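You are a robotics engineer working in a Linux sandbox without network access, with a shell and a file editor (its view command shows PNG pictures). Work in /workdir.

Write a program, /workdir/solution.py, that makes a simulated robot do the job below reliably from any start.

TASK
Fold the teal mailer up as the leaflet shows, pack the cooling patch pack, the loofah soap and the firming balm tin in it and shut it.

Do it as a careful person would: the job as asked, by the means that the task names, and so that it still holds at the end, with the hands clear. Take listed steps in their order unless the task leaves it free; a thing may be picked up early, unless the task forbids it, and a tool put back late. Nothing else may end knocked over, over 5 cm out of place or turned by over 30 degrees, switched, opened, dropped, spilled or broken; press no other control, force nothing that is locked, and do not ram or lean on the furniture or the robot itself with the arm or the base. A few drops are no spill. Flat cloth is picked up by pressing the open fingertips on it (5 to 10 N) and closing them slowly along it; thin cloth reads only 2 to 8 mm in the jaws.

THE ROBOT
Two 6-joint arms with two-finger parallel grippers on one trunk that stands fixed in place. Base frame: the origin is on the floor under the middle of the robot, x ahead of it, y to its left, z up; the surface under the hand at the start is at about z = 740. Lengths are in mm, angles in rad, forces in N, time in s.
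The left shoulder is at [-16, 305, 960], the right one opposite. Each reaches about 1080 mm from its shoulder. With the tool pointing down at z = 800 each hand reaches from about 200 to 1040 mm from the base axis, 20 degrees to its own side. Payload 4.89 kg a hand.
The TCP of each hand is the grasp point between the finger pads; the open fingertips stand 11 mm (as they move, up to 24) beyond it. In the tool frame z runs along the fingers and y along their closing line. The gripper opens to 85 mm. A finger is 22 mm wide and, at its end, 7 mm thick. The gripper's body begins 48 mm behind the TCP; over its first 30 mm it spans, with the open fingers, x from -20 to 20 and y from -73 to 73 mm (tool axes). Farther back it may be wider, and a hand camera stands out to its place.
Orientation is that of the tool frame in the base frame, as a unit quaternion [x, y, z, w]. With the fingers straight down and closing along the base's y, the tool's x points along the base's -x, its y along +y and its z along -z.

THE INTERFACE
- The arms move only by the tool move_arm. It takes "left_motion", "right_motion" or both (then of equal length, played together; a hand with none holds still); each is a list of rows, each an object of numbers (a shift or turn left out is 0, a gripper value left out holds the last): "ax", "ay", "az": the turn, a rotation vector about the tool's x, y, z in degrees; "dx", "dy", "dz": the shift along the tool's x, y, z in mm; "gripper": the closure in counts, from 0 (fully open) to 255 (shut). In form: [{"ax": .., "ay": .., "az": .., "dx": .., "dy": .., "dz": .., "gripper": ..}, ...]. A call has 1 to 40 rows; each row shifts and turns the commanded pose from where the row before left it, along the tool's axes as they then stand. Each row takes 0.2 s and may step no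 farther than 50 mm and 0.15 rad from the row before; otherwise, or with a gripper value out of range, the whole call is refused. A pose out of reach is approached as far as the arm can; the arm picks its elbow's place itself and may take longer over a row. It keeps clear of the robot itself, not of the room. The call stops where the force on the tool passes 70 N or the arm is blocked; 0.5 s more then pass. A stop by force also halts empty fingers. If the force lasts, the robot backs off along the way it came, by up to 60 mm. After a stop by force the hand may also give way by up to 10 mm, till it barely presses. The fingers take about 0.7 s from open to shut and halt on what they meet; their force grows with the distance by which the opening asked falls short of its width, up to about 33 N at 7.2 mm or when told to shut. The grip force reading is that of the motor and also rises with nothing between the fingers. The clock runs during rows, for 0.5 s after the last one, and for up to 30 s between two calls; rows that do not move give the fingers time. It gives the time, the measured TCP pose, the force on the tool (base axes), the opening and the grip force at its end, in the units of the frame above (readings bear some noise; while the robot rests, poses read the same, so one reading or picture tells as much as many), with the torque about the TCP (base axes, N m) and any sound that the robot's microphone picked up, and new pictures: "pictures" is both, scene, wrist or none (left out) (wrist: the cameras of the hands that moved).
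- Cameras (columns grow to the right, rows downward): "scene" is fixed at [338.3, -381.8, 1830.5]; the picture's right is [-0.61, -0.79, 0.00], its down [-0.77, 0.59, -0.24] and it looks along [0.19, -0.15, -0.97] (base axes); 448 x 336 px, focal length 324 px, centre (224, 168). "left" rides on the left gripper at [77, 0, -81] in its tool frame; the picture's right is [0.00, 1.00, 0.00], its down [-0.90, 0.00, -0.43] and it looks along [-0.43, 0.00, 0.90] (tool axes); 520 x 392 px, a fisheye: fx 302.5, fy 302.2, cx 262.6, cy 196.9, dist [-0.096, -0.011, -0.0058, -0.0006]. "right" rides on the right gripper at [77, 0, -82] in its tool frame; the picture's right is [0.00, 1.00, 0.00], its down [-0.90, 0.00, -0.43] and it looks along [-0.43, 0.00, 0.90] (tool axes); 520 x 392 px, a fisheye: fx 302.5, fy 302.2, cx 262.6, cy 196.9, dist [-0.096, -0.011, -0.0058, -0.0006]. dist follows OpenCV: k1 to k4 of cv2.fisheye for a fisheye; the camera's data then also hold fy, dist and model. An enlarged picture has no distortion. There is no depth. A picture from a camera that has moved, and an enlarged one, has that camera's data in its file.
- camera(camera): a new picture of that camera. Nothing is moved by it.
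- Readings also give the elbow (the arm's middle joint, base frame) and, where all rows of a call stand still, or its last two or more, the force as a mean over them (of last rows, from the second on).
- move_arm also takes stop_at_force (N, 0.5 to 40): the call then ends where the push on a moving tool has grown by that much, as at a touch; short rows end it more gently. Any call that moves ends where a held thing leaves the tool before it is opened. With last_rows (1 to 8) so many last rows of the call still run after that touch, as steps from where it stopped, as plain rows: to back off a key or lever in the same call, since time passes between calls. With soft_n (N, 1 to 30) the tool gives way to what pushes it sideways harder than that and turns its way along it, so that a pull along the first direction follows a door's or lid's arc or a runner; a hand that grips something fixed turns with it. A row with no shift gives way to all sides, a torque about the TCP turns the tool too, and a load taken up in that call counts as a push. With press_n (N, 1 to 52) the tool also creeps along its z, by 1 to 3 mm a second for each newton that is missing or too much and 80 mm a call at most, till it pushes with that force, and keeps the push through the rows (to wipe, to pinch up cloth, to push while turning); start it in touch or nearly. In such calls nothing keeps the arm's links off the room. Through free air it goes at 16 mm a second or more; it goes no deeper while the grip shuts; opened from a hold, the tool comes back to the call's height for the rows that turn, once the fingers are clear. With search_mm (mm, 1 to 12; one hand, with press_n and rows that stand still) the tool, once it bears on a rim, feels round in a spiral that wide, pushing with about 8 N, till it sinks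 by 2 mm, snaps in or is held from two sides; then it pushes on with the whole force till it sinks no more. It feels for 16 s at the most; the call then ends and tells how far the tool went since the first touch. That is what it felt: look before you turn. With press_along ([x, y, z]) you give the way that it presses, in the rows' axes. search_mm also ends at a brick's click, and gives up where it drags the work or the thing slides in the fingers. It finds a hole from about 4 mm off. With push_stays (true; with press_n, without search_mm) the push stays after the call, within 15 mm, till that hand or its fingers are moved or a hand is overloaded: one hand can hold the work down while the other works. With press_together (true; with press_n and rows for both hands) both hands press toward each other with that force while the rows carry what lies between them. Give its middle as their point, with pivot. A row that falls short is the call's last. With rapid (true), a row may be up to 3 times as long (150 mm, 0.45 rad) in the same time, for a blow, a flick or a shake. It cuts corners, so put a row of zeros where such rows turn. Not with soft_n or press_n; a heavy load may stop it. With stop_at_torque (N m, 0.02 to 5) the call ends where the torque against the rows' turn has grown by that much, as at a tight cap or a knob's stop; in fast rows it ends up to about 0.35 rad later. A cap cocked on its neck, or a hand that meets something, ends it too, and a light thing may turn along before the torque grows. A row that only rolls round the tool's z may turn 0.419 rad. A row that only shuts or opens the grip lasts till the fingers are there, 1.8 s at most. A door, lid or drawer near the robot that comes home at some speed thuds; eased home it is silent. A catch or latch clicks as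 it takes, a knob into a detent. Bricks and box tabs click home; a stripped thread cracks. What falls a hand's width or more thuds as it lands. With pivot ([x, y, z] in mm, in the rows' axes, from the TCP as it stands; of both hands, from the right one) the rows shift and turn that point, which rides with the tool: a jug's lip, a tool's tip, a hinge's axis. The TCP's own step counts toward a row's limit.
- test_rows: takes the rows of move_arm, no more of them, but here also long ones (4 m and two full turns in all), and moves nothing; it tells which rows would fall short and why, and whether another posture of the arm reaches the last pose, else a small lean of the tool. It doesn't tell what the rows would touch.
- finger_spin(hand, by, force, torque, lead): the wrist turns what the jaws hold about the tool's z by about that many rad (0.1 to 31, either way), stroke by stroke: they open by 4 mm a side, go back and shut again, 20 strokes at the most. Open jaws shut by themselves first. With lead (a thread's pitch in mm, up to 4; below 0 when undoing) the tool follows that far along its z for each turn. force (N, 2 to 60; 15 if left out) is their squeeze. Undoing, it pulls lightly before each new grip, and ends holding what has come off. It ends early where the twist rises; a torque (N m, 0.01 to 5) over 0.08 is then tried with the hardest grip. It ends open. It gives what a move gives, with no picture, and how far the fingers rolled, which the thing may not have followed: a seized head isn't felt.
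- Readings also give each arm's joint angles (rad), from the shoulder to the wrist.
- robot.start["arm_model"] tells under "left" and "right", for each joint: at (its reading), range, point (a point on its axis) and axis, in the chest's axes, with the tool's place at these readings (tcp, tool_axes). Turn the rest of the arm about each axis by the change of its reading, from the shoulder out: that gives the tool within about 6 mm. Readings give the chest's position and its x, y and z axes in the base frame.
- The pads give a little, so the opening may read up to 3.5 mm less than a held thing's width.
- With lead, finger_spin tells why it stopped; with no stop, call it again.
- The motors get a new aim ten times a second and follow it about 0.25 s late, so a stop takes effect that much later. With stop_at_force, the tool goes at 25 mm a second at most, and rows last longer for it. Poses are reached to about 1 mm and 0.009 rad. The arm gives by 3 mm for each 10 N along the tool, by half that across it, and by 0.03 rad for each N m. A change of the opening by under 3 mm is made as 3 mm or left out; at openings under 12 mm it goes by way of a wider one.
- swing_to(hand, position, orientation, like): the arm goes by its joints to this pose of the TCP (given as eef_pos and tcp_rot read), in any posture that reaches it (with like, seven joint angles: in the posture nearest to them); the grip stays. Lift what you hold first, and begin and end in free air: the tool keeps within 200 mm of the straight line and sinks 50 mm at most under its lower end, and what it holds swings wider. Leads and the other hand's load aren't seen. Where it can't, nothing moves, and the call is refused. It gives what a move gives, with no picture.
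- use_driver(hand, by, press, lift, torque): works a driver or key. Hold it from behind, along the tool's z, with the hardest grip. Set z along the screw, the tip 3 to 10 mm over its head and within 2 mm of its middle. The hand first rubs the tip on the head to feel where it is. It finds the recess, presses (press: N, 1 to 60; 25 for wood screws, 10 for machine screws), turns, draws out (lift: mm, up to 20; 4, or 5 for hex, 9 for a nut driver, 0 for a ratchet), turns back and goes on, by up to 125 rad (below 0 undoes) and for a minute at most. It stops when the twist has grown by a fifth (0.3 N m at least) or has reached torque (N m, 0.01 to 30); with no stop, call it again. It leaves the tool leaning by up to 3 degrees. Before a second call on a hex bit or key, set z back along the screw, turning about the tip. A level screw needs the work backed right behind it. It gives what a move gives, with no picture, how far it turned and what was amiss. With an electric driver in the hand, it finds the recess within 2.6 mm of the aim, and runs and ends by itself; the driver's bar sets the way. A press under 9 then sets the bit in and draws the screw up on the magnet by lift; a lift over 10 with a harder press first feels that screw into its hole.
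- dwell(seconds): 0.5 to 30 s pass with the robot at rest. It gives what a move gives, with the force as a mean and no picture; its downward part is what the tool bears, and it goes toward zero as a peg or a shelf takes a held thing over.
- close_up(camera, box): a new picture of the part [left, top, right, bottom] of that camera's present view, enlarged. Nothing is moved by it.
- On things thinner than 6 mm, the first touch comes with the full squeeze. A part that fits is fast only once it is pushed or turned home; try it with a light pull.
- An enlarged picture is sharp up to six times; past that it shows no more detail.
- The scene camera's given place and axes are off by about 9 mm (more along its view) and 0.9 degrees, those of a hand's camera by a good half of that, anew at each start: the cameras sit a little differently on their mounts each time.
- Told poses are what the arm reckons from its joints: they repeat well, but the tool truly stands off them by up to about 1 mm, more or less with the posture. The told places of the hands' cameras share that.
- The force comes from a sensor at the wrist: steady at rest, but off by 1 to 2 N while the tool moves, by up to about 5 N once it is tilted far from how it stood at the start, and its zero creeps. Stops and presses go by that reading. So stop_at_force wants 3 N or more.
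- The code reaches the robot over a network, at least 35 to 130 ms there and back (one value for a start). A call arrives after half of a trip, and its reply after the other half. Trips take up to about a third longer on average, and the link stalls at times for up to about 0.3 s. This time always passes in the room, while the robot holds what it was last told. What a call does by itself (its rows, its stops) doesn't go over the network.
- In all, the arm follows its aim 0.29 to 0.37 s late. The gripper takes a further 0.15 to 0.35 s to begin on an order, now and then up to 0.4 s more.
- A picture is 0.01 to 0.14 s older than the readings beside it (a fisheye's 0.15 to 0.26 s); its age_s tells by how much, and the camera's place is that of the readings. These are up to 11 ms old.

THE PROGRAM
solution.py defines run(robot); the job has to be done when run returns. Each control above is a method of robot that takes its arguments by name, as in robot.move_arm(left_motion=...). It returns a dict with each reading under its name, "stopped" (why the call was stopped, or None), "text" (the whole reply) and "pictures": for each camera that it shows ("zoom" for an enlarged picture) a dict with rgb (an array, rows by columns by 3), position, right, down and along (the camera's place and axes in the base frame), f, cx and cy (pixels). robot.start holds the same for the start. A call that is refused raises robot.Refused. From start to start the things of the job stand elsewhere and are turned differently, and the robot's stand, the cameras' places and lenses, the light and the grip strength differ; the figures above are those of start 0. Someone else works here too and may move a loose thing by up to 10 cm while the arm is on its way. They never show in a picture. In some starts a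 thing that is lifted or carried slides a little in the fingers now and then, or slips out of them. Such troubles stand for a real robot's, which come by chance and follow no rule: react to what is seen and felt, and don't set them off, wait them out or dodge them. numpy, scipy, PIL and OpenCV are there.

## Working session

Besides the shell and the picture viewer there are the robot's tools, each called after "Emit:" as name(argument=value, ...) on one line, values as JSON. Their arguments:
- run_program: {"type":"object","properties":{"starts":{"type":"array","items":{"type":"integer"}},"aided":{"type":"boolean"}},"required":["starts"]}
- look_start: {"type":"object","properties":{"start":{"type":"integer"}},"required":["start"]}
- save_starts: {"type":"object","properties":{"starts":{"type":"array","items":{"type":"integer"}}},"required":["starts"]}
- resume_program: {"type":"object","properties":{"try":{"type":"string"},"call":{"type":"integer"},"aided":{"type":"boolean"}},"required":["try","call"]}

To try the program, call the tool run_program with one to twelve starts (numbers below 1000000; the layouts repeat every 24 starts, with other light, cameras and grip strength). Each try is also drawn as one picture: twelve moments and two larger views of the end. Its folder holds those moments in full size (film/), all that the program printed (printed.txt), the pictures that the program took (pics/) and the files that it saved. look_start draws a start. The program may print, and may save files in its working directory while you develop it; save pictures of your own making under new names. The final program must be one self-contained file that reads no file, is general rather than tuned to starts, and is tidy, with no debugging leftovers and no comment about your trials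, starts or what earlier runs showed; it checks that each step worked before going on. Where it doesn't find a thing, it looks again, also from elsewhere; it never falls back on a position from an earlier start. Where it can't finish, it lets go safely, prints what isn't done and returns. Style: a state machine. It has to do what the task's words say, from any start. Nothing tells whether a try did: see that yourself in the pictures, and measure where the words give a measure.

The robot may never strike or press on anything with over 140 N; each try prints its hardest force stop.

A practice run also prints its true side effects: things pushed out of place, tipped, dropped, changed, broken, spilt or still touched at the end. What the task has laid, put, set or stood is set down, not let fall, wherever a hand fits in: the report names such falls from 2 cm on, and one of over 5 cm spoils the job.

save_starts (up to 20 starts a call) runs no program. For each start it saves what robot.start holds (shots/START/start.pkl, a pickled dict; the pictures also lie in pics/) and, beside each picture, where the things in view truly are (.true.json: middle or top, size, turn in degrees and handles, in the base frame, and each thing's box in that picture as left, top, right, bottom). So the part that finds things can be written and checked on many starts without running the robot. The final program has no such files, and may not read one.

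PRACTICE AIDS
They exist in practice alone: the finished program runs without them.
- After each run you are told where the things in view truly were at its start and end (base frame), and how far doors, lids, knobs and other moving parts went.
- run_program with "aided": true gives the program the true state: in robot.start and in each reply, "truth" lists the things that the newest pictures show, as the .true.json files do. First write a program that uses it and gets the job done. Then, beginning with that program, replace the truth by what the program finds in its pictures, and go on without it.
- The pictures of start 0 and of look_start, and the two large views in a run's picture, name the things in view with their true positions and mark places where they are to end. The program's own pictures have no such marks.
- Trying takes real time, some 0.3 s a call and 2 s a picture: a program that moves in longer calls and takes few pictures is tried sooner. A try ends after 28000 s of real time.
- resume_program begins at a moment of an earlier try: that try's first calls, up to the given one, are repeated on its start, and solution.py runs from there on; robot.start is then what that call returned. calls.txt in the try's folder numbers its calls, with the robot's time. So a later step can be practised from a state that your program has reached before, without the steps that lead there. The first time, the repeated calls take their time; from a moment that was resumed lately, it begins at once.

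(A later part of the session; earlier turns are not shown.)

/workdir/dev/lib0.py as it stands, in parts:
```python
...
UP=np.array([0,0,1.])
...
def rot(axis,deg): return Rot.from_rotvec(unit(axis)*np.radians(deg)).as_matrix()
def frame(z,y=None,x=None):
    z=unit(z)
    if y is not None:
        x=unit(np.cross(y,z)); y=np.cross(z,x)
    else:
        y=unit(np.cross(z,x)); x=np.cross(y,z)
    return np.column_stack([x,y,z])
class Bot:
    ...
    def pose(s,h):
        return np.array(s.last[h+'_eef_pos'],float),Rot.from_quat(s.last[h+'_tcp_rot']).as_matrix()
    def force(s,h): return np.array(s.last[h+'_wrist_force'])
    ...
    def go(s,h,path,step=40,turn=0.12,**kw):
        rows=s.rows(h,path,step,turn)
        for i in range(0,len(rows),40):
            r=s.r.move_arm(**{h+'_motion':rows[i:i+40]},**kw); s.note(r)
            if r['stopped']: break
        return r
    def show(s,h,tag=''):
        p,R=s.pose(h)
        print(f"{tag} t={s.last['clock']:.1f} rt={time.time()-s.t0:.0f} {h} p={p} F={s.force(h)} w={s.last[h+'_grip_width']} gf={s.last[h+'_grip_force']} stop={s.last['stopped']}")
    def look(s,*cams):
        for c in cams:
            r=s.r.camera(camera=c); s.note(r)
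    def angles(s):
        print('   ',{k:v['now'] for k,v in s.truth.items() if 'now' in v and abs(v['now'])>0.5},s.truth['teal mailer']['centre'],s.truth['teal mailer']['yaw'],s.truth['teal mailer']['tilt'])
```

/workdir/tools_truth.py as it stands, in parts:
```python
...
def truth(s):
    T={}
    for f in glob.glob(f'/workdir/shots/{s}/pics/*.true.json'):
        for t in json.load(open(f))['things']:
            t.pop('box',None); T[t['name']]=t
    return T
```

Emit:
run_program(starts=[21], aided=true)

```text
start 21: the program ran to its end; ended at 21 s after 12 calls; force stops 0; side effects: kit box is still touched; kit box front is still touched; picture: runs/004_start21/film.png
truly, at the start (base frame, mm): teal mailer middle [746.0, -112.0, 741.0], turned -59.0 degrees; cooling patch pack middle [556.0, 95.0, 749.0], turned -152.0 degrees; teal mailer inside top [750.0, -110.0, 743.0], turned -59.0 degrees; loofah soap middle [518.0, 277.0, 750.0], turned -155.0 degrees; firming balm tin middle [971.0, -377.0, 749.0], turned -145.0 degrees; teal mailer right front ear middle [733.0, -255.0, 741.0], turned to -0.0 degrees (shut 90.0, open 0.0); teal mailer left inner wall middle [646.0, 51.0, 741.0], turned to 0.0 degrees (shut 90.0, open 0.0); teal mailer front wall middle [672.0, -157.0, 741.0], turned to 0.0 degrees (shut 90.0, open 0.0); teal mailer left wall top middle [664.0, 22.0, 741.0], turned to 0.0 degrees (shut 90.0, open 0.0); teal mailer left outer wall middle [681.0, -6.0, 741.0], turned to -0.0 degrees (shut 90.0, open 0.0); teal mailer left front ear middle [613.0, -59.0, 741.0], turned to -0.0 degrees (shut 90.0, open 0.0); wiring chart middle [768.0, 386.0, 873.0], turned 135.0 degrees; teal mailer right outer wall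 middle [811.0, -218.0, 741.0], turned to -0.0 degrees (shut 90.0, open 0.0); teal mailer left back ear middle [759.0, 31.0, 741.0], turned to 0.0 degrees (shut 90.0, open 0.0); teal mailer right wall top middle [829.0, -247.0, 741.0], turned to 0.0 degrees (shut 90.0, open 0.0); teal mailer right inner wall middle [846.0, -275.0, 741.0], turned to 0.0 degrees (shut 90.0, open 0.0)
truly, at the end (base frame, mm): teal mailer middle [746.0, -112.0, 741.0], turned -59.0 degrees; cooling patch pack middle [556.0, 95.0, 749.0], turned -152.0 degrees; teal mailer inside top [750.0, -110.0, 743.0], turned -59.0 degrees; loofah soap middle [518.0, 277.0, 750.0], turned -155.0 degrees; firming balm tin middle [971.0, -377.0, 749.0], turned -145.0 degrees; teal mailer front wall middle [672.0, -157.0, 741.0], turned to -0.0 degrees (shut 90.0, open 0.0); teal mailer right front ear middle [733.0, -255.0, 741.0], turned to 0.0 degrees (shut 90.0, open 0.0); teal mailer left outer wall middle [681.0, -6.0, 741.0], turned to 0.0 degrees (shut 90.0, open 0.0); teal mailer back wall middle [821.0, -67.0, 741.0], turned to 0.0 degrees (shut 90.0, open 0.0); teal mailer left back ear middle [759.0, 31.0, 741.0], turned to 0.0 degrees (shut 90.0, open 0.0); teal mailer left front ear middle [613.0, -59.0, 741.0], turned to 0.0 degrees (shut 90.0, open 0.0); teal mailer left wall top middle [664.0, 22.0, 741.0], turned to -0.0 degrees (shut 90.0, open 0.0); teal mailer right outer wall middle [811.0, -218.0, 741.0], turned to 0.0 degrees (shut 90.0, open 0.0); teal mailer left inner wall middle [646.0, 51.0, 741.0], turned to -0.0 degrees (shut 90.0, open 0.0); teal mailer right wall top middle [829.0, -247.0, 741.0], turned to -0.0 degrees (shut 90.0, open 0.0); teal mailer lid middle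 [893.0, -22.0, 741.0], turned to -0.0 degrees (shut 90.0, open 0.0)
truly, parts that move: teal mailer right front ear turns from 90 (shut) to 0 (open) degrees: -0 at the start, -0 to -0 on the way, 0 at the end; teal mailer left inner wall turns from 90 (shut) to 0 (open) degrees: 0 at the start, 0 to 0 on the way, -0 at the end; teal mailer front wall turns from 90 (shut) to 0 (open) degrees: 0 at the start, 0 to 0 on the way, -0 at the end; teal mailer left wall top turns from 90 (shut) to 0 (open) degrees: 0 at the start, 0 to 0 on the way, -0 at the end; teal mailer left outer wall turns from 90 (shut) to 0 (open) degrees: -0 at the start, -0 to -0 on the way, 0 at the end; teal mailer left front ear turns from 90 (shut) to 0 (open) degrees: -0 at the start, -0 to -0 on the way, 0 at the end; teal mailer right outer wall turns from 90 (shut) to 0 (open) degrees: -0 at the start, -0 to -0 on the way, 0 at the end; teal mailer left back ear turns from 90 (shut) to 0 (open) degrees: 0 at the start, 0 to 0 on the way, 0 at the end
nt angles: [0.407, 0.927, 0.0, 1.379, 2.672, 1.321, -0.578]
left_elbow: [369.0, 279.0, 1215.1]
right_eef_pos: [551.7, -351.9, 1020.1]
right_tcp_rot: [0.0, 1.0, 0.0, 0.0]
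right_wrist_force: [-0.2, -0.6, -0.8]
right_wrist_torque: [0.07, -0.04, 0.0]
right_grip_width: 85.3
right_grip_force: 0.1
right_joint angles: [-0.136, 0.014, 0.0, 1.876, 1.888, 1.571, -0.138]
right_elbow: [66.1, -413.9, 1384.9]
left joints allow a turn about the tool's z of: [2.443, -3.491]
chest position: [0.1, 0.1, 960.1]
chest axes: [[1.0, 0.0, 0.0], [0.0, 1.0, 0.0], [0.0, 0.0, 1.0]]
stopped in row 9 (left hand): the force on the tool changed by as much as was asked; the commanded pose now lies on the row's line, as far along as the tool got
 t=7.5 rt=10 left p=[725.6 -77.7 769.6] F=[-0.3  0.3  0.7] w=0.0 gf=12.8 stop=None
 t=8.7 rt=12 left p=[725.6 -77.7 769.6] F=[-0.2  0.2  0.7] w=0.0 gf=13.4 stop=None
 t=10.9 rt=17 left p=[725.4 -77.2 769. ] F=[-5.1  1.7 20.3] w=0.0 gf=12.9 stop=None
clock: 10.9
left_eef_pos: [725.4, -77.2, 769.0]
left_tcp_rot: [0.477, 0.851, -0.107, 0.191]
left_wrist_force: [-5.1, 1.7, 20.3]
left_mean force: [-4.26, 1.86, 17.28]
left_still pressing with: 20
left_wrist_torque: [0.1, 0.08, 0.04]
left_grip_width: 0.0
left_grip_force: 12.9
left_joint angles: [0.407, 0.929, 0.0, 1.379, 2.674, 1.321, -0.571]
left_elbow: [370.1, 279.1, 1215.1]
right_eef_pos: [550.9, -352.2, 1020.4]
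right_tcp_rot: [0.0, 1.0, 0.0, 0.0]
right_wrist_force: [-0.5, -0.5, -0.9]
right_mean force: [-0.3, -0.57, -0.93]
right_wrist_torque: [0.06, -0.07, 0.0]
right_grip_width: 85.3
right_grip_force: 0.0
right_joint angles: [-0.136, 0.014, 0.0, 1.876, 1.888, 1.571, -0.138]
right_elbow: [66.1, -413.9, 1384.9]
left joints allow a turn about the tool's z of: [2.443, -3.491]
chest position: [-0.4, 0.2, 960.1]
chest axes: [[1.0, 0.0, 0.0006], [0.0, 1.0, -0.0001], [-0.0006, 0.0001, 1.0]]
 t=13.1 rt=23 right p=[ 648.  -217.3  823.2] F=[-0.8 -1.   0.2] w=0.0 gf=17.9 stop=None
 t=13.1 rt=23 left p=[725.5 -77.2 769. ] F=[-4.5  1.7 20.1] w=0.0 gf=12.9 stop=None
 t=14.2 rt=27 right p=[ 673.4 -201.9  781.8] F=[-1.6 -0.7  0.4] w=0.0 gf=18.3 stop=None
 t=18.4 rt=37 right p=[ 674.5 -201.6  769.1] F=[-1.6  0.   0. ] w=0.0 gf=18.0 stop=stopped in row 18 (right hand): the force on the tool changed by as much as was asked; the commanded pose now lies on the row's line, as far along as the tool got
 t=20.5 rt=45 right p=[ 675.  -201.8  769. ] F=[-2.1  0.3  1.5] w=0.0 gf=13.6 stop=None
    {} [746.0, -112.0, 741.0] -59.0 0
```

```bash
cd /workdir; grep -v "^left_\|^right_\|^chest" runs/004_start21/printed.txt | head -20; ls runs/004_start21/pics runs/004_start21/film; cat > mont.py <<'E'
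import sys,glob
from PIL import Image
def mont(fs,cols=3,out='/tmp/m.png',scale=1.0):
    ims=[Image.open(f).convert('RGB') for f in fs]
    ims=[i.resize((int(i.width*scale),int(i.height*scale))) for i in ims]
    w=max(i.width for i in ims); h=max(i.height for i in ims)
    W=Image.new('RGB',(w*min(cols,len(ims)),h*((len(ims)+cols-1)//cols)))
    for k,i in enumerate(ims): W.paste(i,((k%cols)*w,(k//cols)*h))
    W.save(out)
if __name__=='__main__':
    mont(sys.argv[3:],int(sys.argv[1]),scale=float(sys.argv[2]))
E
python3 mont.py 3 1 $(ls runs/004_start21/pics/*.png | grep -v 000_)
```

```text
[ 0.2 -0.4 -0.9]
 t=2.6 rt=3 left p=[730.1 -86.7 890.9] F=[-0.4  0.3 -0.1] w=0.0 gf=13.5 stop=None
[730.5 -86.3 890. ]
clock: 2.6
left joints allow a turn about the tool's z of: [2.443, -3.491]
[0.2 0.2 0.1]
 t=3.9 rt=4 left p=[726.2 -77.1 780.7] F=[-0.8 -0.4  0.1] w=0.0 gf=12.8 stop=None
 t=6.2 rt=7 left p=[725.6 -77.7 769.6] F=[-0.5  0.1  1.3] w=0.0 gf=13.0 stop=stopped in row 9 (left hand): the force on the tool changed by as much as was asked; the commanded pose now lies on the row's line, as far along as the tool got
clock: 6.2
left joints allow a turn about the tool's z of: [2.443, -3.491]
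stopped in row 9 (left hand): the force on the tool changed by as much as was asked; the commanded pose now lies on the row's line, as far along as the tool got
 t=7.5 rt=10 left p=[725.6 -77.7 769.6] F=[-0.3  0.3  0.7] w=0.0 gf=12.8 stop=None
 t=8.7 rt=12 left p=[725.6 -77.7 769.6] F=[-0.2  0.2  0.7] w=0.0 gf=13.4 stop=None
 t=10.9 rt=17 left p=[725.4 -77.2 769. ] F=[-5.1  1.7 20.3] w=0.0 gf=12.9 stop=None
clock: 10.9
left joints allow a turn about the tool's z of: [2.443, -3.491]
 t=13.1 rt=23 right p=[ 648.  -217.3  823.2] F=[-0.8 -1.   0.2] w=0.0 gf=17.9 stop=None
 t=13.1 rt=23 left p=[725.5 -77.2 769. ] F=[-4.5  1.7 20.1] w=0.0 gf=12.9 stop=None
 t=14.2 rt=27 right p=[ 673.4 -201.9  781.8] F=[-1.6 -0.7  0.4] w=0.0 gf=18.3 stop=None
 t=18.4 rt=37 right p=[ 674.5 -201.6  769.1] F=[-1.6  0.   0. ] w=0.0 gf=18.0 stop=stopped in row 18 (right hand): the force on the tool changed by as much as was asked; the commanded pose now lies on the row's line, as far along as the tool got
runs/004_start21/film:
00_0s.png
01_0s.png
02_6s.png
03_6s.png
04_13s.png
05_13s.png
06_18s.png
07_18s.png
08_21s.png
09_21s.png
10_21s.png
11_21s.png

runs/004_start21/pics:
000_left.json
000_left.png
000_right.json
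000_right.png
000_scene.json
000_scene.png
008_right.json
008_right.png
008_scene.json
008_scene.png
009_left.json
009_left.png
013_right.json
013_right.png
013_scene.json
013_scene.png
014_left.json
014_left.png
```

View /tmp/m.png

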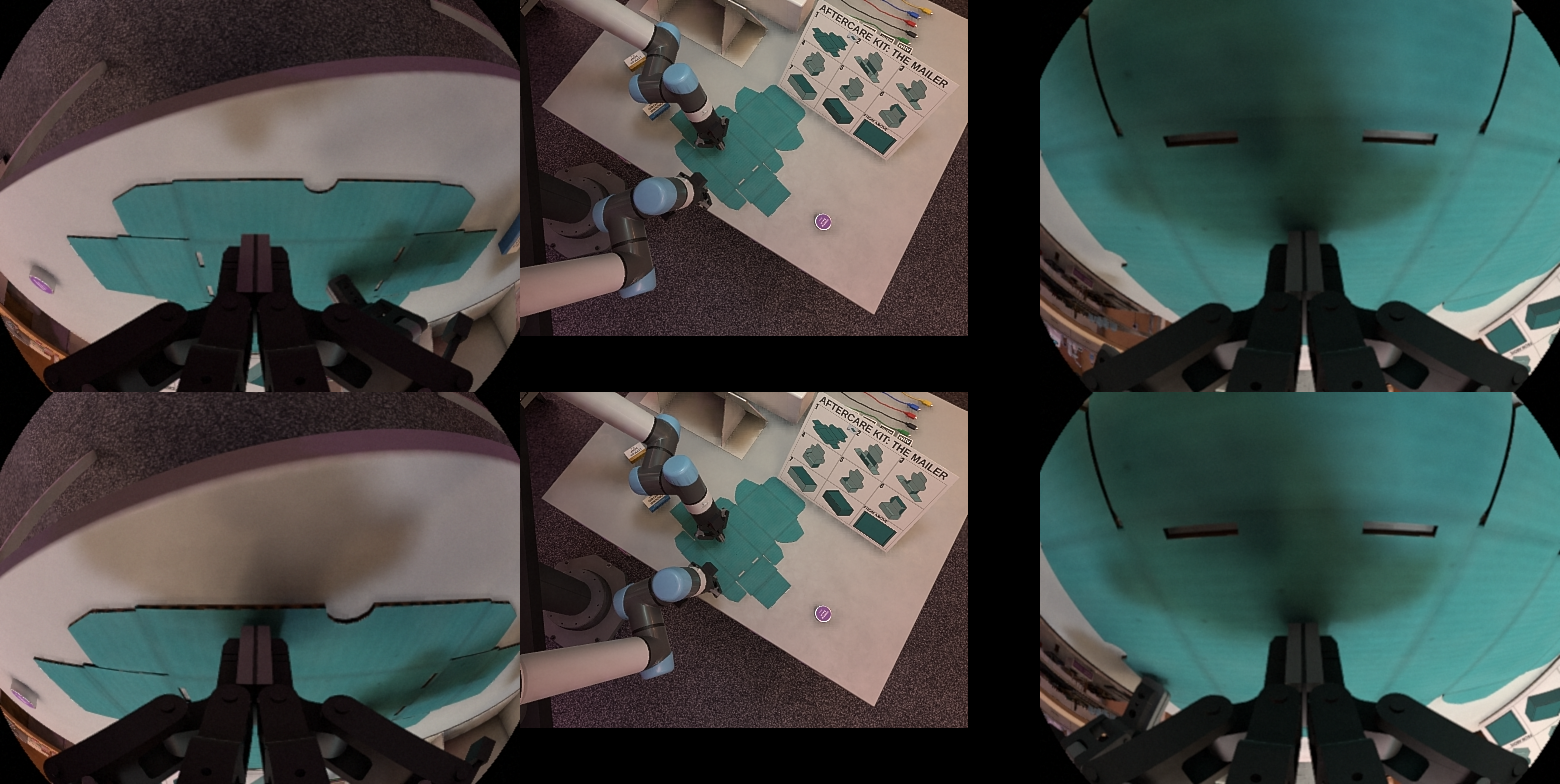

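View /workdir/runs/004_start21/film.png

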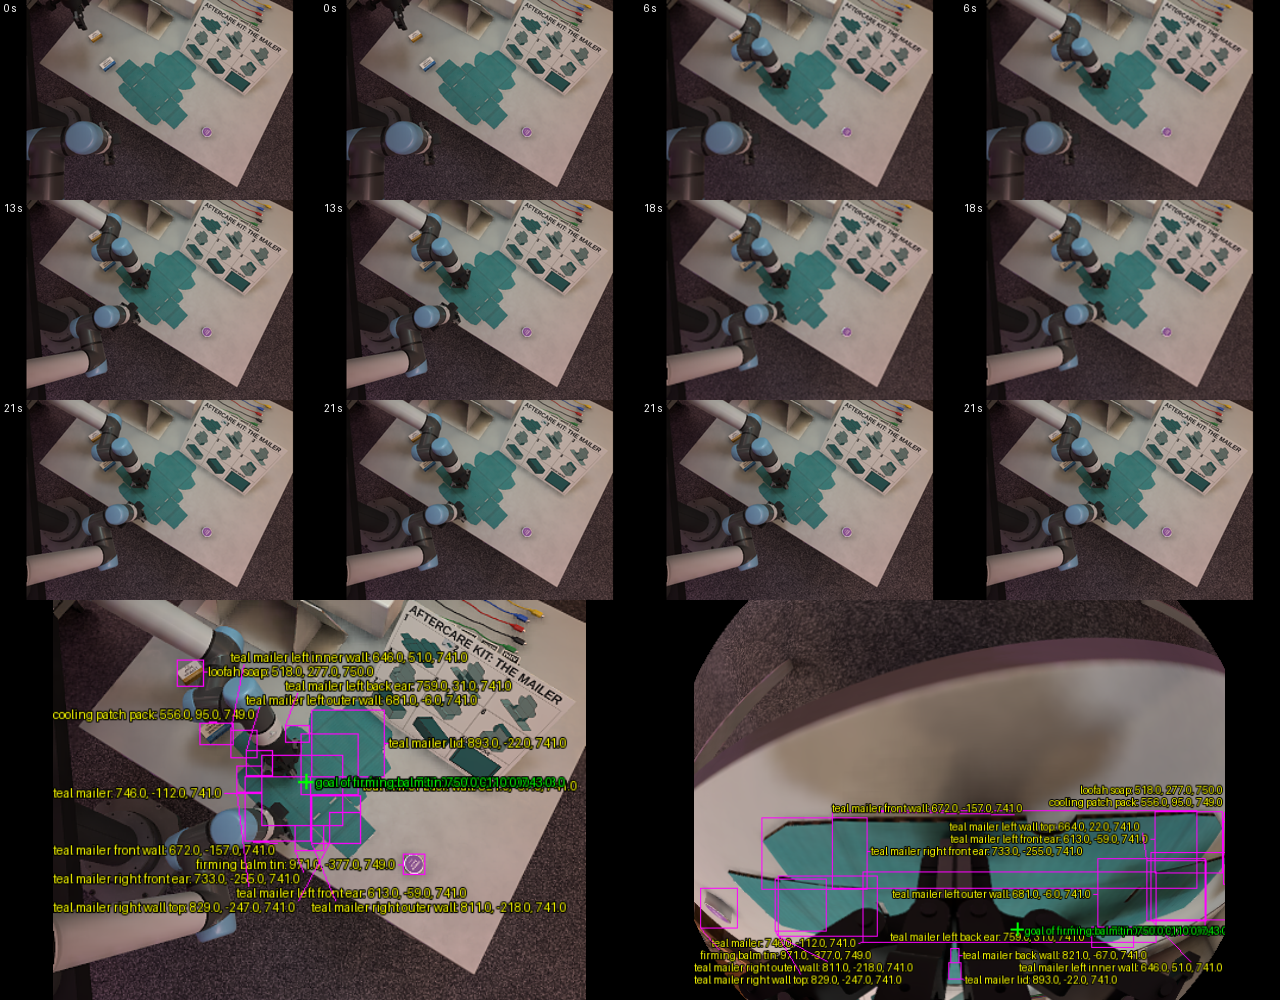

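```bash
cd /workdir; cat > dev/e2.py <<'E'
def run(robot):
    b=Bot(robot)
    m=b.truth['teal mailer']; C=np.array(m['centre']); C[2]=740; M=rot(UP,m['yaw'])
    W=lambda x,y,z:C+M@np.array([x,y,z],float)
    ex,ey=M[:,0],M[:,1]
    tip=lambda R,P:P-R[:,2]*24
    RL=frame(rot(ex,-20)@-UP,x=-ey)
    RL=rot(ey,-15)@RL
    b.go('left',[(W(-30,60,150),RL,255),(tip(RL,W(-20,35,14)),RL)]); b.show('left')
    b.go('left',[(None,None)]*10,press_n=20,push_stays=True,press_along=[float(v) for v in RL.T@-UP]); b.show('left')
    RR=frame(-UP,x=-ey)
    X=40
    P=lambda y,z:tip(RR,W(X,y-11,z))
    b.go('right',[(P(-130,60),RR,255),(P(-126,6),RR)]); b.show('right')
    b.go('right',[(P(-126,-3),RR)],step=1,stop_at_force=4); b.show('right')
    z0=b.pose('right')[0][2]-764; print(z0)
    b.go('right',[(P(-124,z0+0.7),RR)]); b.show('right')
    def st(tag):
        p=M.T@(b.pose('right')[0]-C); print(tag,round(b.last['clock'],1),'tip',np.array([p[1]+11,p[2]-24]),'F',M.T@b.force('right'),'FL',M.T@b.force('left'),b.last['stopped'])
    st('a')
    pa=[float(v) for v in RR.T@ey]
    b.go('right',[(None,None)]*6,press_n=5,press_along=pa); st('pressed')
    b.go('right',[(b.pose('right')[0]+UP*22+ey*3,RR)],step=3,press_n=5,press_along=pa,pictures='wrist'); st('lifted'); b.angles()
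    def arc(a0,a1,r=58,drop=6):
        out=[]
        for a in np.linspace(a0,a1,int(abs(a1-a0)/8)+2)[1:]:
            t=np.radians(a)
            if a<=90: out.append((P(-56.5-61*np.cos(t)-1.5,1.5+61*np.sin(t)-10),RR))
            else: out.append((P(-56.5-50*np.cos(t)-1.5*np.sin(t),1.5+50*np.sin(t)-1.5*np.cos(t)),RR))
        return out
    b.go('right',arc(22,60),pictures='wrist'); st('60'); b.angles()
    b.go('right',[(P(-125,15),RR)],step=8,pictures='wrist'); st('rel'); b.angles()
    for a in (90,110,130):
        b.go('right',[(P(-100,35),RR)]+arc(60,a),pictures='wrist'); st(str(a)); b.angles()
        b.go('right',[(P(-110,35),RR)],step=10,pictures='wrist'); st('rel'); b.angles()
    robot.dwell(seconds=10); b.look('right'); b.angles()
    b.go('left',[(b.pose('left')[0]+UP*60,None)],pictures='both'); b.angles()
E
cat dev/lib0.py dev/e2.py > solution.py
```

```text
(no output)
```

Emit:
run_program(starts=[8], aided=true)

```text
start 8: the program ran to its end; ended at 44 s after 18 calls; force stops 0; side effects: none; picture: runs/005_start8/film.png
truly, at the start (base frame, mm): teal mailer middle [699.0, -79.0, 741.0], turned -70.0 degrees; cooling patch pack middle [443.0, 31.0, 749.0], turned 168.0 degrees; teal mailer inside top [702.0, -78.0, 743.0], turned -70.0 degrees; loofah soap middle [526.0, 103.0, 750.0], turned -8.0 degrees; firming balm tin middle [1029.0, -105.0, 749.0], turned 91.0 degrees; teal mailer right front ear middle [656.0, -216.0, 741.0], turned to -0.0 degrees (shut 90.0, open 0.0); wiring chart middle [768.0, 386.0, 873.0], turned 135.0 degrees; teal mailer left inner wall middle [635.0, 101.0, 741.0], turned to 0.0 degrees (shut 90.0, open 0.0); teal mailer right wall top middle [751.0, -228.0, 741.0], turned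 to 0.0 degrees (shut 90.0, open 0.0); teal mailer right inner wall middle [763.0, -259.0, 741.0], turned to 0.0 degrees (shut 90.0, open 0.0); teal mailer right outer wall middle [740.0, -196.0, 741.0], turned to -0.0 degrees (shut 90.0, open 0.0); teal mailer left wall top middle [646.0, 70.0, 741.0], turned to 0.0 degrees (shut 90.0, open 0.0); teal mailer front wall middle [617.0, -108.0, 741.0], turned to 0.0 degrees (shut 90.0, open 0.0); teal mailer left outer wall middle [657.0, 38.0, 741.0], turned to -0.0 degrees (shut 90.0, open 0.0); teal mailer left back ear middle [741.0, 58.0, 741.0], turned to 0.0 degrees (shut 90.0, open 0.0); teal mailer right back ear middle [818.0, -159.0, 741.0], turned to 0.0 degrees (shut 90.0, open 0.0)
truly, at the end (base frame, mm): teal mailer middle [700.0, -79.0, 741.0], turned -70.0 degrees; cooling patch pack middle [443.0, 31.0, 749.0], turned 168.0 degrees; teal mailer inside top [704.0, -78.0, 743.0], turned -70.0 degrees; loofah soap middle [526.0, 103.0, 750.0], turned -8.0 degrees; firming balm tin middle [1029.0, -105.0, 749.0], turned 91.0 degrees; teal mailer front wall middle [618.0, -109.0, 742.0], turned to 0.9 degrees (shut 90.0, open 0.0); teal mailer back wall middle [782.0, -50.0, 742.0], turned to 0.0 degrees (shut 90.0, open 0.0); teal mailer right front ear middle [658.0, -216.0, 742.0], turned to 0.0 degrees (shut 90.0, open 0.0); teal mailer left back ear middle [742.0, 58.0, 742.0], turned to 0.0 degrees (shut 90.0, open 0.0); teal mailer left outer wall middle [658.0, 37.0, 742.0], turned to 0.0 degrees (shut 90.0, open 0.0); teal mailer lid middle [862.0, -21.0, 742.0], turned to -0.0 degrees (shut 90.0, open 0.0); teal mailer right outer wall middle [742.0, -196.0, 742.0], turned to 0.0 degrees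 (shut 90.0, open 0.0); teal mailer left wall top middle [647.0, 69.0, 742.0], turned to -0.0 degrees (shut 90.0, open 0.0); teal mailer right back ear middle [820.0, -158.0, 742.0], turned to 0.0 degrees (shut 90.0, open 0.0); teal mailer left front ear middle [581.0, 0.0, 742.0], turned to 0.0 degrees (shut 90.0, open 0.0); teal mailer left lid wing middle [828.0, 78.0, 742.0], turned to 0.0 degrees (shut 90.0, open 0.0)
truly, parts that move: teal mailer right front ear turns from 90 (shut) to 0 (open) degrees: -0 at the start, -0 to -0 on the way, 0 at the end; teal mailer left inner wall turns from 90 (shut) to 0 (open) degrees: 0 at the start, 0 to 0 on the way, -0 at the end; teal mailer right wall top turns from 90 (shut) to 0 (open) degrees: 0 at the start, 0 to 0 on the way, 0 at the end; teal mailer right inner wall turns from 90 (shut) to 0 (open) degrees: 0 at the start, 0 to 0 on the way, 0 at the end; teal mailer right outer wall turns from 90 (shut) to 0 (open) degrees: -0 at the start, -0 to -0 on the way, 0 at the end; teal mailer left wall top turns from 90 (shut) to 0 (open) degrees: 0 at the start, 0 to 0 on the way, -0 at the end; teal mailer front wall turns from 90 (shut) to 0 (open) degrees: 0 at the start, 0 to 0.9 on the way, 0.9 at the end; teal mailer left outer wall turns from 90 (shut) to 0 (open) degrees: -0 at the start, -0 to -0 on the way, 0 at the end
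 t=3.1 rt=3 left p=[730.4 -40.5 776.1] F=[-1.  -0.6  1.2] w=0.0 gf=18.5 stop=None
 t=5.8 rt=8 left p=[730.2 -40.6 768.2] F=[-8.2  1.6 19.6] w=0.0 gf=19.3 stop=None
 t=8.2 rt=13 right p=[ 583.1 -163.5  769.4] F=[-0.3 -0.2  0.4] w=0.0 gf=17.6 stop=None
 t=10.6 rt=17 right p=[ 584.  -163.3  764.6] F=[-0.1  0.   0.1] w=0.0 gf=17.2 stop=stopped in row 9 (right hand): the force on the tool changed by as much as was asked; the commanded pose now lies on the row's line, as far along as the tool got
0.6000000000000227
 t=11.5 rt=19 right p=[ 585.7 -162.6  764.8] F=[-0.6  0.2 -0.2] w=0.0 gf=17.5 stop=None
a 11.5 tip [-124.1    0.8] F [-0.4 -0.5 -0.2] FL [-4.  -6.7 19.8] None
pressed 13.3 tip [-117.2    0.8] F [-0.4 -2.5  0.1] FL [-3.5 -5.9 19.5] None
lifted 15.6 tip [-108.5   22.9] F [-0.2 -0.3 -0.6] FL [-3.4 -4.7 19.1] None
    {'front wall': 0.9} [700.0, -79.0, 741.0] -70.0 0
60 17.3 tip [-88.1  45.2] F [ 0.1 -0.3 -0.4] FL [-3.5 -4.8 18.9] None
    {'front wall': 0.9} [700.0, -79.0, 741.0] -70.0 0
rel 19.2 tip [-125.6   14.6] F [-0.2  0.2  0. ] FL [-3.6 -4.6 19. ] None
    {'front wall': 0.9} [700.0, -79.0, 741.0] -70.0 0
90 20.9 tip [-57.2  52.8] F [ 0.2 -0.4  0.1] FL [-3.  -4.7 19. ] None
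    {'front wall': 0.9} [700.0, -79.0, 741.0] -70.0 0
rel 22.8 tip [-110.2   35.1] F [ 0.   0.3 -0.1] FL [-3.2 -4.1 19. ] None
    {'front wall': 0.9} [700.0, -79.0, 741.0] -70.0 0
110 25.1 tip [-41.1  48.9] F [ 0.1 -0.4  0.3] FL [-2.9 -4.7 20.9] None
    {'front wall': 0.9} [700.0, -79.0, 741.0] -70.0 0
rel 27.3 tip [-110.3   35. ] F [0.1 0.2 0. ] FL [-2.9 -3.7 20.1] None
    {'front wall': 0.9} [700.0, -79.0, 741.0] -70.0 0
130 30.0 tip [-25.6  39.7] F [-0.  -0.3  0.4] FL [-2.9 -4.6 20.7] None
    {'front wall': 0.9} [700.0, -79.0, 741.0] -70.0 0
rel 32.5 tip [-109.6   36. ] F [ 0.2  0.  -0.1] FL [-2.7 -4.1 20.6] None
    {'front wall': 0.9} [700.0, -79.0, 741.0] -70.0 0
    {'front wall': 0.9} [700.0, -79.0, 741.0] -70.0 0
    {'front wall': 0.9} [700.0, -79.0, 741.0] -70.0 0
```

```bash
cd /workdir; head -8 runs/005_start8/calls.txt; cat > dev/e3.py <<'E'
def run(robot):
    b=Bot(robot)
    C=np.array([699,-79,740.]); M=rot(UP,-70)
    W=lambda x,y,z:C+M@np.array([x,y,z],float)
    ex,ey=M[:,0],M[:,1]
    RR=frame(-UP,x=-ey)
    def st(tag):
        p=M.T@(b.pose('right')[0]-C); print(tag,round(b.last['clock'],1),'tip',np.array([p[1]+11,p[2]-24]),'F',M.T@b.force('right'),'FL',M.T@b.force('left'),b.last['stopped'])
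    pa=[float(v) for v in RR.T@ey]
    b.go('right',[(None,None)]*10,press_n=10,press_along=pa,pictures='wrist'); st('pressed')
    robot.close_up(camera='right',box=[200,180,320,270])
    for i in range(8):
        b.go('right',[(b.pose('right')[0]+UP*1.0,None)],pictures='wrist'); st('lifted'); b.angles()
        if i in (1,3): robot.close_up(camera='right',box=[200,180,320,270])
E
cat dev/lib0.py dev/e3.py > solution.py
```

```text
1 3.1 s move_arm
2 5.8 s move_arm
3 8.2 s move_arm
4 10.6 s move_arm
5 11.5 s move_arm
6 13.3 s move_arm
7 15.6 s move_arm
8 17.3 s move_arm
```

Emit:
resume_program(try="runs/005_start8", call=5, aided=true)

```text
start 8: the program ran to its end; ended at 22 s after 12 calls; force stops 0; side effects: kit box is still touched; kit box front is still touched; picture: runs/006_start8/film.png
truly, at the start (base frame, mm): teal mailer middle [699.0, -79.0, 741.0], turned -70.0 degrees; cooling patch pack middle [443.0, 31.0, 749.0], turned 168.0 degrees; teal mailer inside top [702.0, -78.0, 743.0], turned -70.0 degrees; loofah soap middle [526.0, 103.0, 750.0], turned -8.0 degrees; firming balm tin middle [1029.0, -105.0, 749.0], turned 91.0 degrees; teal mailer right front ear middle [656.0, -216.0, 741.0], turned to -0.0 degrees (shut 90.0, open 0.0); wiring chart middle [768.0, 386.0, 873.0], turned 135.0 degrees; teal mailer left inner wall middle [635.0, 101.0, 741.0], turned to 0.0 degrees (shut 90.0, open 0.0); teal mailer right wall top middle [751.0, -228.0, 741.0], turned to 0.0 degrees (shut 90.0, open 0.0); teal mailer right inner wall middle [763.0, -259.0, 741.0], turned to 0.0 degrees (shut 90.0, open 0.0); teal mailer right outer wall middle [740.0, -196.0, 741.0], turned to -0.0 degrees (shut 90.0, open 0.0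); teal mailer left wall top middle [646.0, 70.0, 741.0], turned to 0.0 degrees (shut 90.0, open 0.0); teal mailer front wall middle [617.0, -108.0, 741.0], turned to 0.0 degrees (shut 90.0, open 0.0); teal mailer left outer wall middle [657.0, 38.0, 741.0], turned to -0.0 degrees (shut 90.0, open 0.0); teal mailer left back ear middle [741.0, 58.0, 741.0], turned to 0.0 degrees (shut 90.0, open 0.0); teal mailer right back ear middle [818.0, -159.0, 741.0], turned to 0.0 degrees (shut 90.0, open 0.0)
truly, at the end (base frame, mm): teal mailer middle [702.0, -79.0, 742.0], turned -70.0 degrees; cooling patch pack middle [443.0, 31.0, 749.0], turned 168.0 degrees; teal mailer inside top [706.0, -77.0, 743.0], turned -70.0 degrees; loofah soap middle [526.0, 103.0, 750.0], turned -8.0 degrees; firming balm tin middle [1029.0, -105.0, 749.0], turned 91.0 degrees; teal mailer back wall middle [784.0, -49.0, 741.0], turned to 0.2 degrees (shut 90.0, open 0.0); teal mailer front wall middle [621.0, -109.0, 745.0], turned to 5.3 degrees (shut 90.0, open 0.0); teal mailer right front ear middle [661.0, -216.0, 745.0], turned to 0.0 degrees (shut 90.0, open 0.0); teal mailer left back ear middle [743.0, 59.0, 742.0], turned to 0.0 degrees (shut 90.0, open 0.0); teal mailer left outer wall middle [659.0, 38.0, 742.0], turned to 0.0 degrees (shut 90.0, open 0.0); teal mailer lid middle [864.0, -19.0, 742.0], turned to -0.0 degrees (shut 90.0, open 0.0); teal mailer left wall top middle [647.0, 70.0, 742.0], turned to -0.0 degrees (shut 90.0, open 0.0); teal mailer right back ear middle [822.0, -157.0, 742.0], turned to 0.0 degrees (shut 90.0, open 0.0); teal mailer left lid wing middle [828.0, 79.0, 742.0], turned to 0.0 degrees (shut 90.0, open 0.0); teal mailer right outer wall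 middle [745.0, -195.0, 742.0], turned to 0.0 degrees (shut 90.0, open 0.0); teal mailer left front ear middle [582.0, 0.0, 745.0], turned to 0.0 degrees (shut 90.0, open 0.0)
truly, parts that move: teal mailer right front ear turns from 90 (shut) to 0 (open) degrees: -0 at the start, -0 to -0 on the way, 0 at the end; teal mailer left inner wall turns from 90 (shut) to 0 (open) degrees: 0 at the start, 0 to 0 on the way, -0 at the end; teal mailer right wall top turns from 90 (shut) to 0 (open) degrees: 0 at the start, 0 to 0 on the way, 0 at the end; teal mailer right inner wall turns from 90 (shut) to 0 (open) degrees: 0 at the start, 0 to 0 on the way, 0 at the end; teal mailer right outer wall turns from 90 (shut) to 0 (open) degrees: -0 at the start, -0 to -0 on the way, 0 at the end; teal mailer left wall top turns from 90 (shut) to 0 (open) degrees: 0 at the start, 0 to 0 on the way, -0 at the end; teal mailer front wall turns from 90 (shut) to 0 (open) degrees: 0 at the start, 0 to 5.3 on the way, 5.3 at the end; teal mailer left outer wall turns from 90 (shut) to 0 (open) degrees: -0 at the start, -0 to -0 on the way, 0 at the end
pressed 14.1 tip [-114.5    0.5] F [ 2.4 -8.1  2. ] FL [-3.1 -2.4 19.9] None
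lifted 15.1 tip [-114.4    0.5] F [ 2.2 -7.2  0.2] FL [-3.1 -2.3 19.8] None
    {} [701.0, -79.0, 741.0] -70.0 0
lifted 16.0 tip [-114.     1.3] F [ 2.2 -7.2 -0.4] FL [-3.  -2.3 20. ] None
    {'front wall': 0.9} [701.0, -79.0, 741.0] -70.0 0
lifted 17.1 tip [-114.     2.4] F [ 2.  -7.2 -0.6] FL [-3.  -2.  19.8] None
    {'front wall': 1.8} [702.0, -79.0, 742.0] -70.0 0
lifted 18.0 tip [-113.9    3.2] F [ 2.  -7.  -1.1] FL [-2.8 -1.9 19.8] None
    {'front wall': 2.6} [702.0, -79.0, 742.0] -70.0 0
lifted 19.0 tip [-113.8    4.2] F [ 2.  -7.6 -1.3] FL [-2.8 -1.3 19.7] None
    {'front wall': 3.5} [702.0, -79.0, 742.0] -70.0 0
lifted 19.9 tip [-113.6    5.3] F [ 3.1 -6.8 -1.2] FL [-2.6 -1.5 19.6] None
    {'front wall': 4.3} [702.0, -79.0, 742.0] -70.0 0
lifted 20.8 tip [-113.1    6.2] F [ 2.3 -7.3 -1.4] FL [-2.9 -1.2 19.5] None
    {'front wall': 5.1} [702.0, -79.0, 742.0] -70.0 0
lifted 21.8 tip [-113.3    7.2] F [ 0.5 -4.5 -1.6] FL [-2.4 -0.8 19.5] None
    {'front wall': 5.3} [702.0, -79.0, 742.0] -70.0 0
```

```bash
cd /workdir; ls runs/006_start8/pics/*.png; python3 mont.py 3 1 runs/006_start8/pics/*zoom*.png $(ls runs/006_start8/pics/*right*.png | tail -1)
```

```text
runs/006_start8/pics/008_right.png
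runs/006_start8/pics/009_zoom.png
runs/006_start8/pics/010_right.png
runs/006_start8/pics/011_right.png
runs/006_start8/pics/012_zoom.png
runs/006_start8/pics/013_right.png
runs/006_start8/pics/015_right.png
runs/006_start8/pics/016_zoom.png
runs/006_start8/pics/017_right.png
runs/006_start8/pics/018_right.png
runs/006_start8/pics/019_right.png
runs/006_start8/pics/020_right.png
```

View /tmp/m.png

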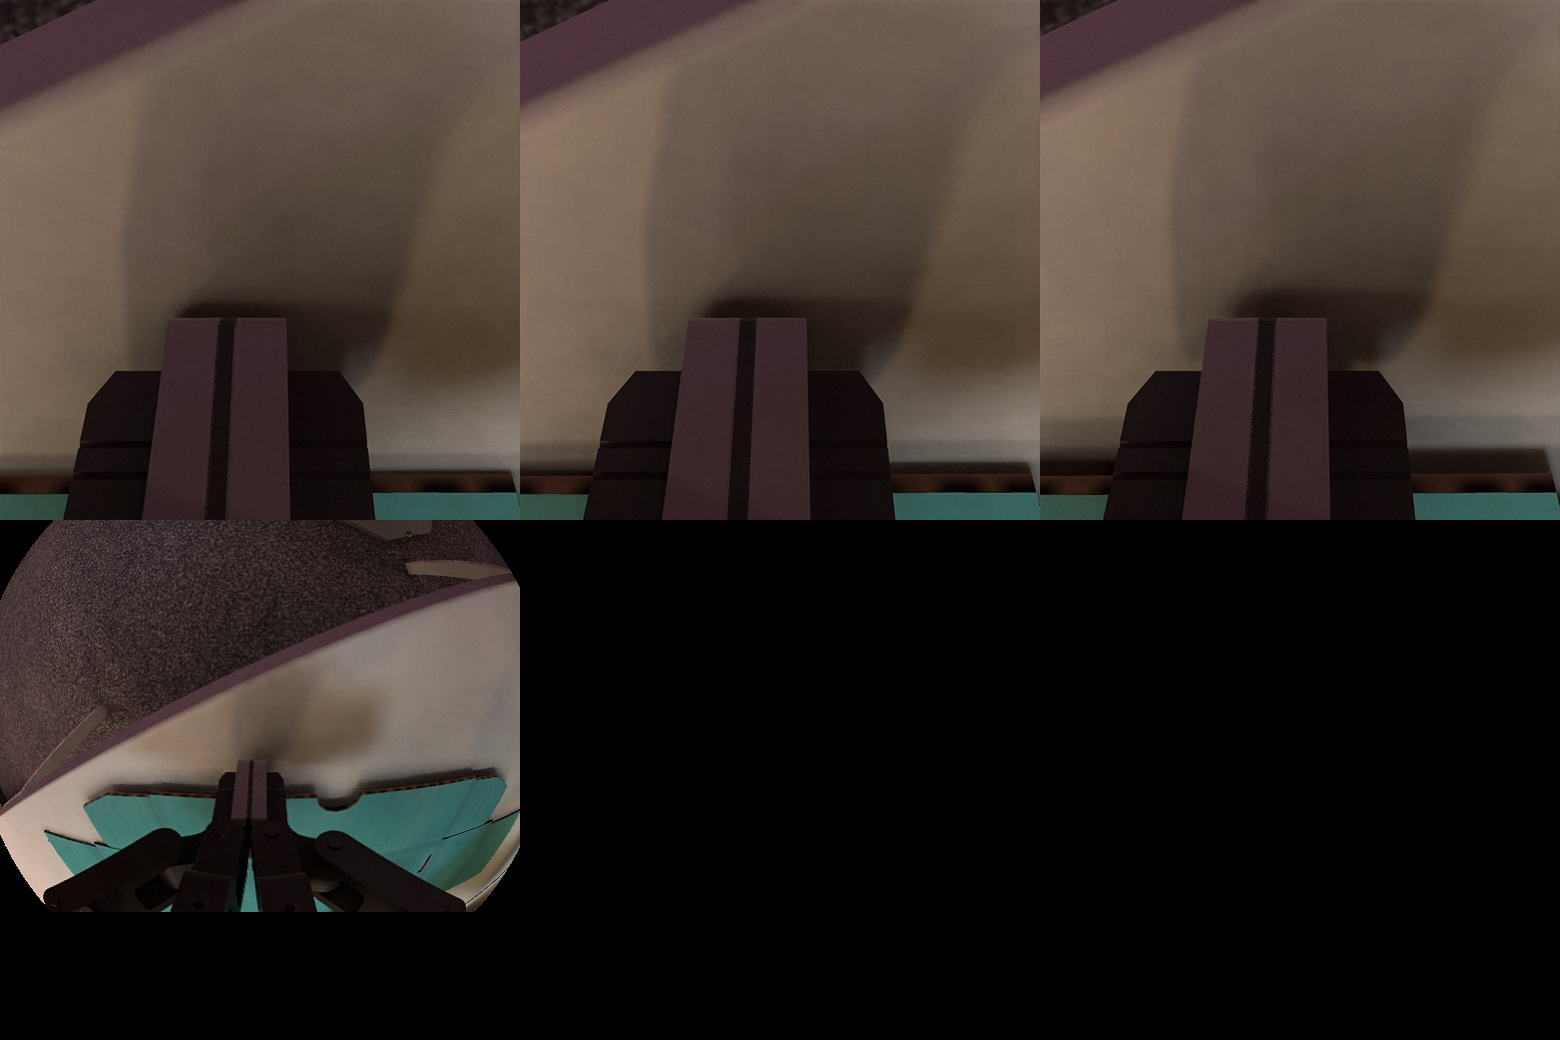

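```bash
cd /workdir; tail -5 runs/006_start8/calls.txt; cat > dev/e4.py <<'E'
def run(robot):
    b=Bot(robot)
    C=np.array([702,-78.3,740.]); M=rot(UP,-70)
    W=lambda x,y,z:C+M@np.array([x,y,z],float)
    ex,ey=M[:,0],M[:,1]
    RR=frame(-UP,x=-ey)
    tip=lambda R,P:P-R[:,2]*24
    P=lambda y,z:tip(RR,W(40,y-11,z))
    def st(tag):
        p=M.T@(b.pose('right')[0]-C); print(tag,round(b.last['clock'],1),'tip',np.array([p[1]+11,p[2]-24]),'F',M.T@b.force('right'),'FL',M.T@b.force('left'),b.last['stopped'],end=' ')
        b.angles()
    pa=[float(v) for v in RR.T@ey]
    b.go('right',[(b.pose('right')[0]-ey*6,None)],pictures='wrist'); st('released')
    b.go('right',[(P(-121,1),None)],pictures='wrist'); st('down')
    b.go('right',[(None,None)]*8,press_n=8,press_along=pa,pictures='wrist'); st('pressed')
    b.go('right',[(b.pose('right')[0]+UP*10,None)],step=3,press_n=8,press_along=pa,pictures='wrist'); st('lifted')
    b.go('right',[(b.pose('right')[0]+UP*10+ey*2,None)],step=3,press_n=6,press_along=pa,pictures='wrist'); st('lifted')
    def arc(a0,a1,r=58,drop=6):
        out=[]
        for a in np.linspace(a0,a1,int(abs(a1-a0)/8)+2)[1:]:
            t=np.radians(a)
            if a<=90: out.append((P(-56.5-61*np.cos(t)-1.5,1.5+61*np.sin(t)-10),RR))
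            else: out.append((P(-56.5-50*np.cos(t)-1.5*np.sin(t),1.5+50*np.sin(t)-1.5*np.cos(t)),RR))
        return out
    b.go('right',arc(22,60),pictures='wrist'); st('60')
    b.go('right',[(P(-125,15),RR)],step=8,pictures='wrist'); st('rel')
    for a in (90,110,130):
        b.go('right',[(P(-100,35),RR)]+arc(60,a),pictures='wrist'); st(str(a))
        b.go('right',[(P(-110,35),RR)],step=10,pictures='wrist'); st('rel')
    robot.dwell(seconds=6); b.look('right'); b.angles()
    b.go('left',[(b.pose('left')[0]+UP*60,None)],pictures='both'); b.angles()
E
cat dev/lib0.py dev/e4.py > solution.py
```

```text
13 18.1 s close_up
14 19.0 s move_arm
15 19.9 s move_arm
16 20.8 s move_arm
17 21.8 s move_arm
```

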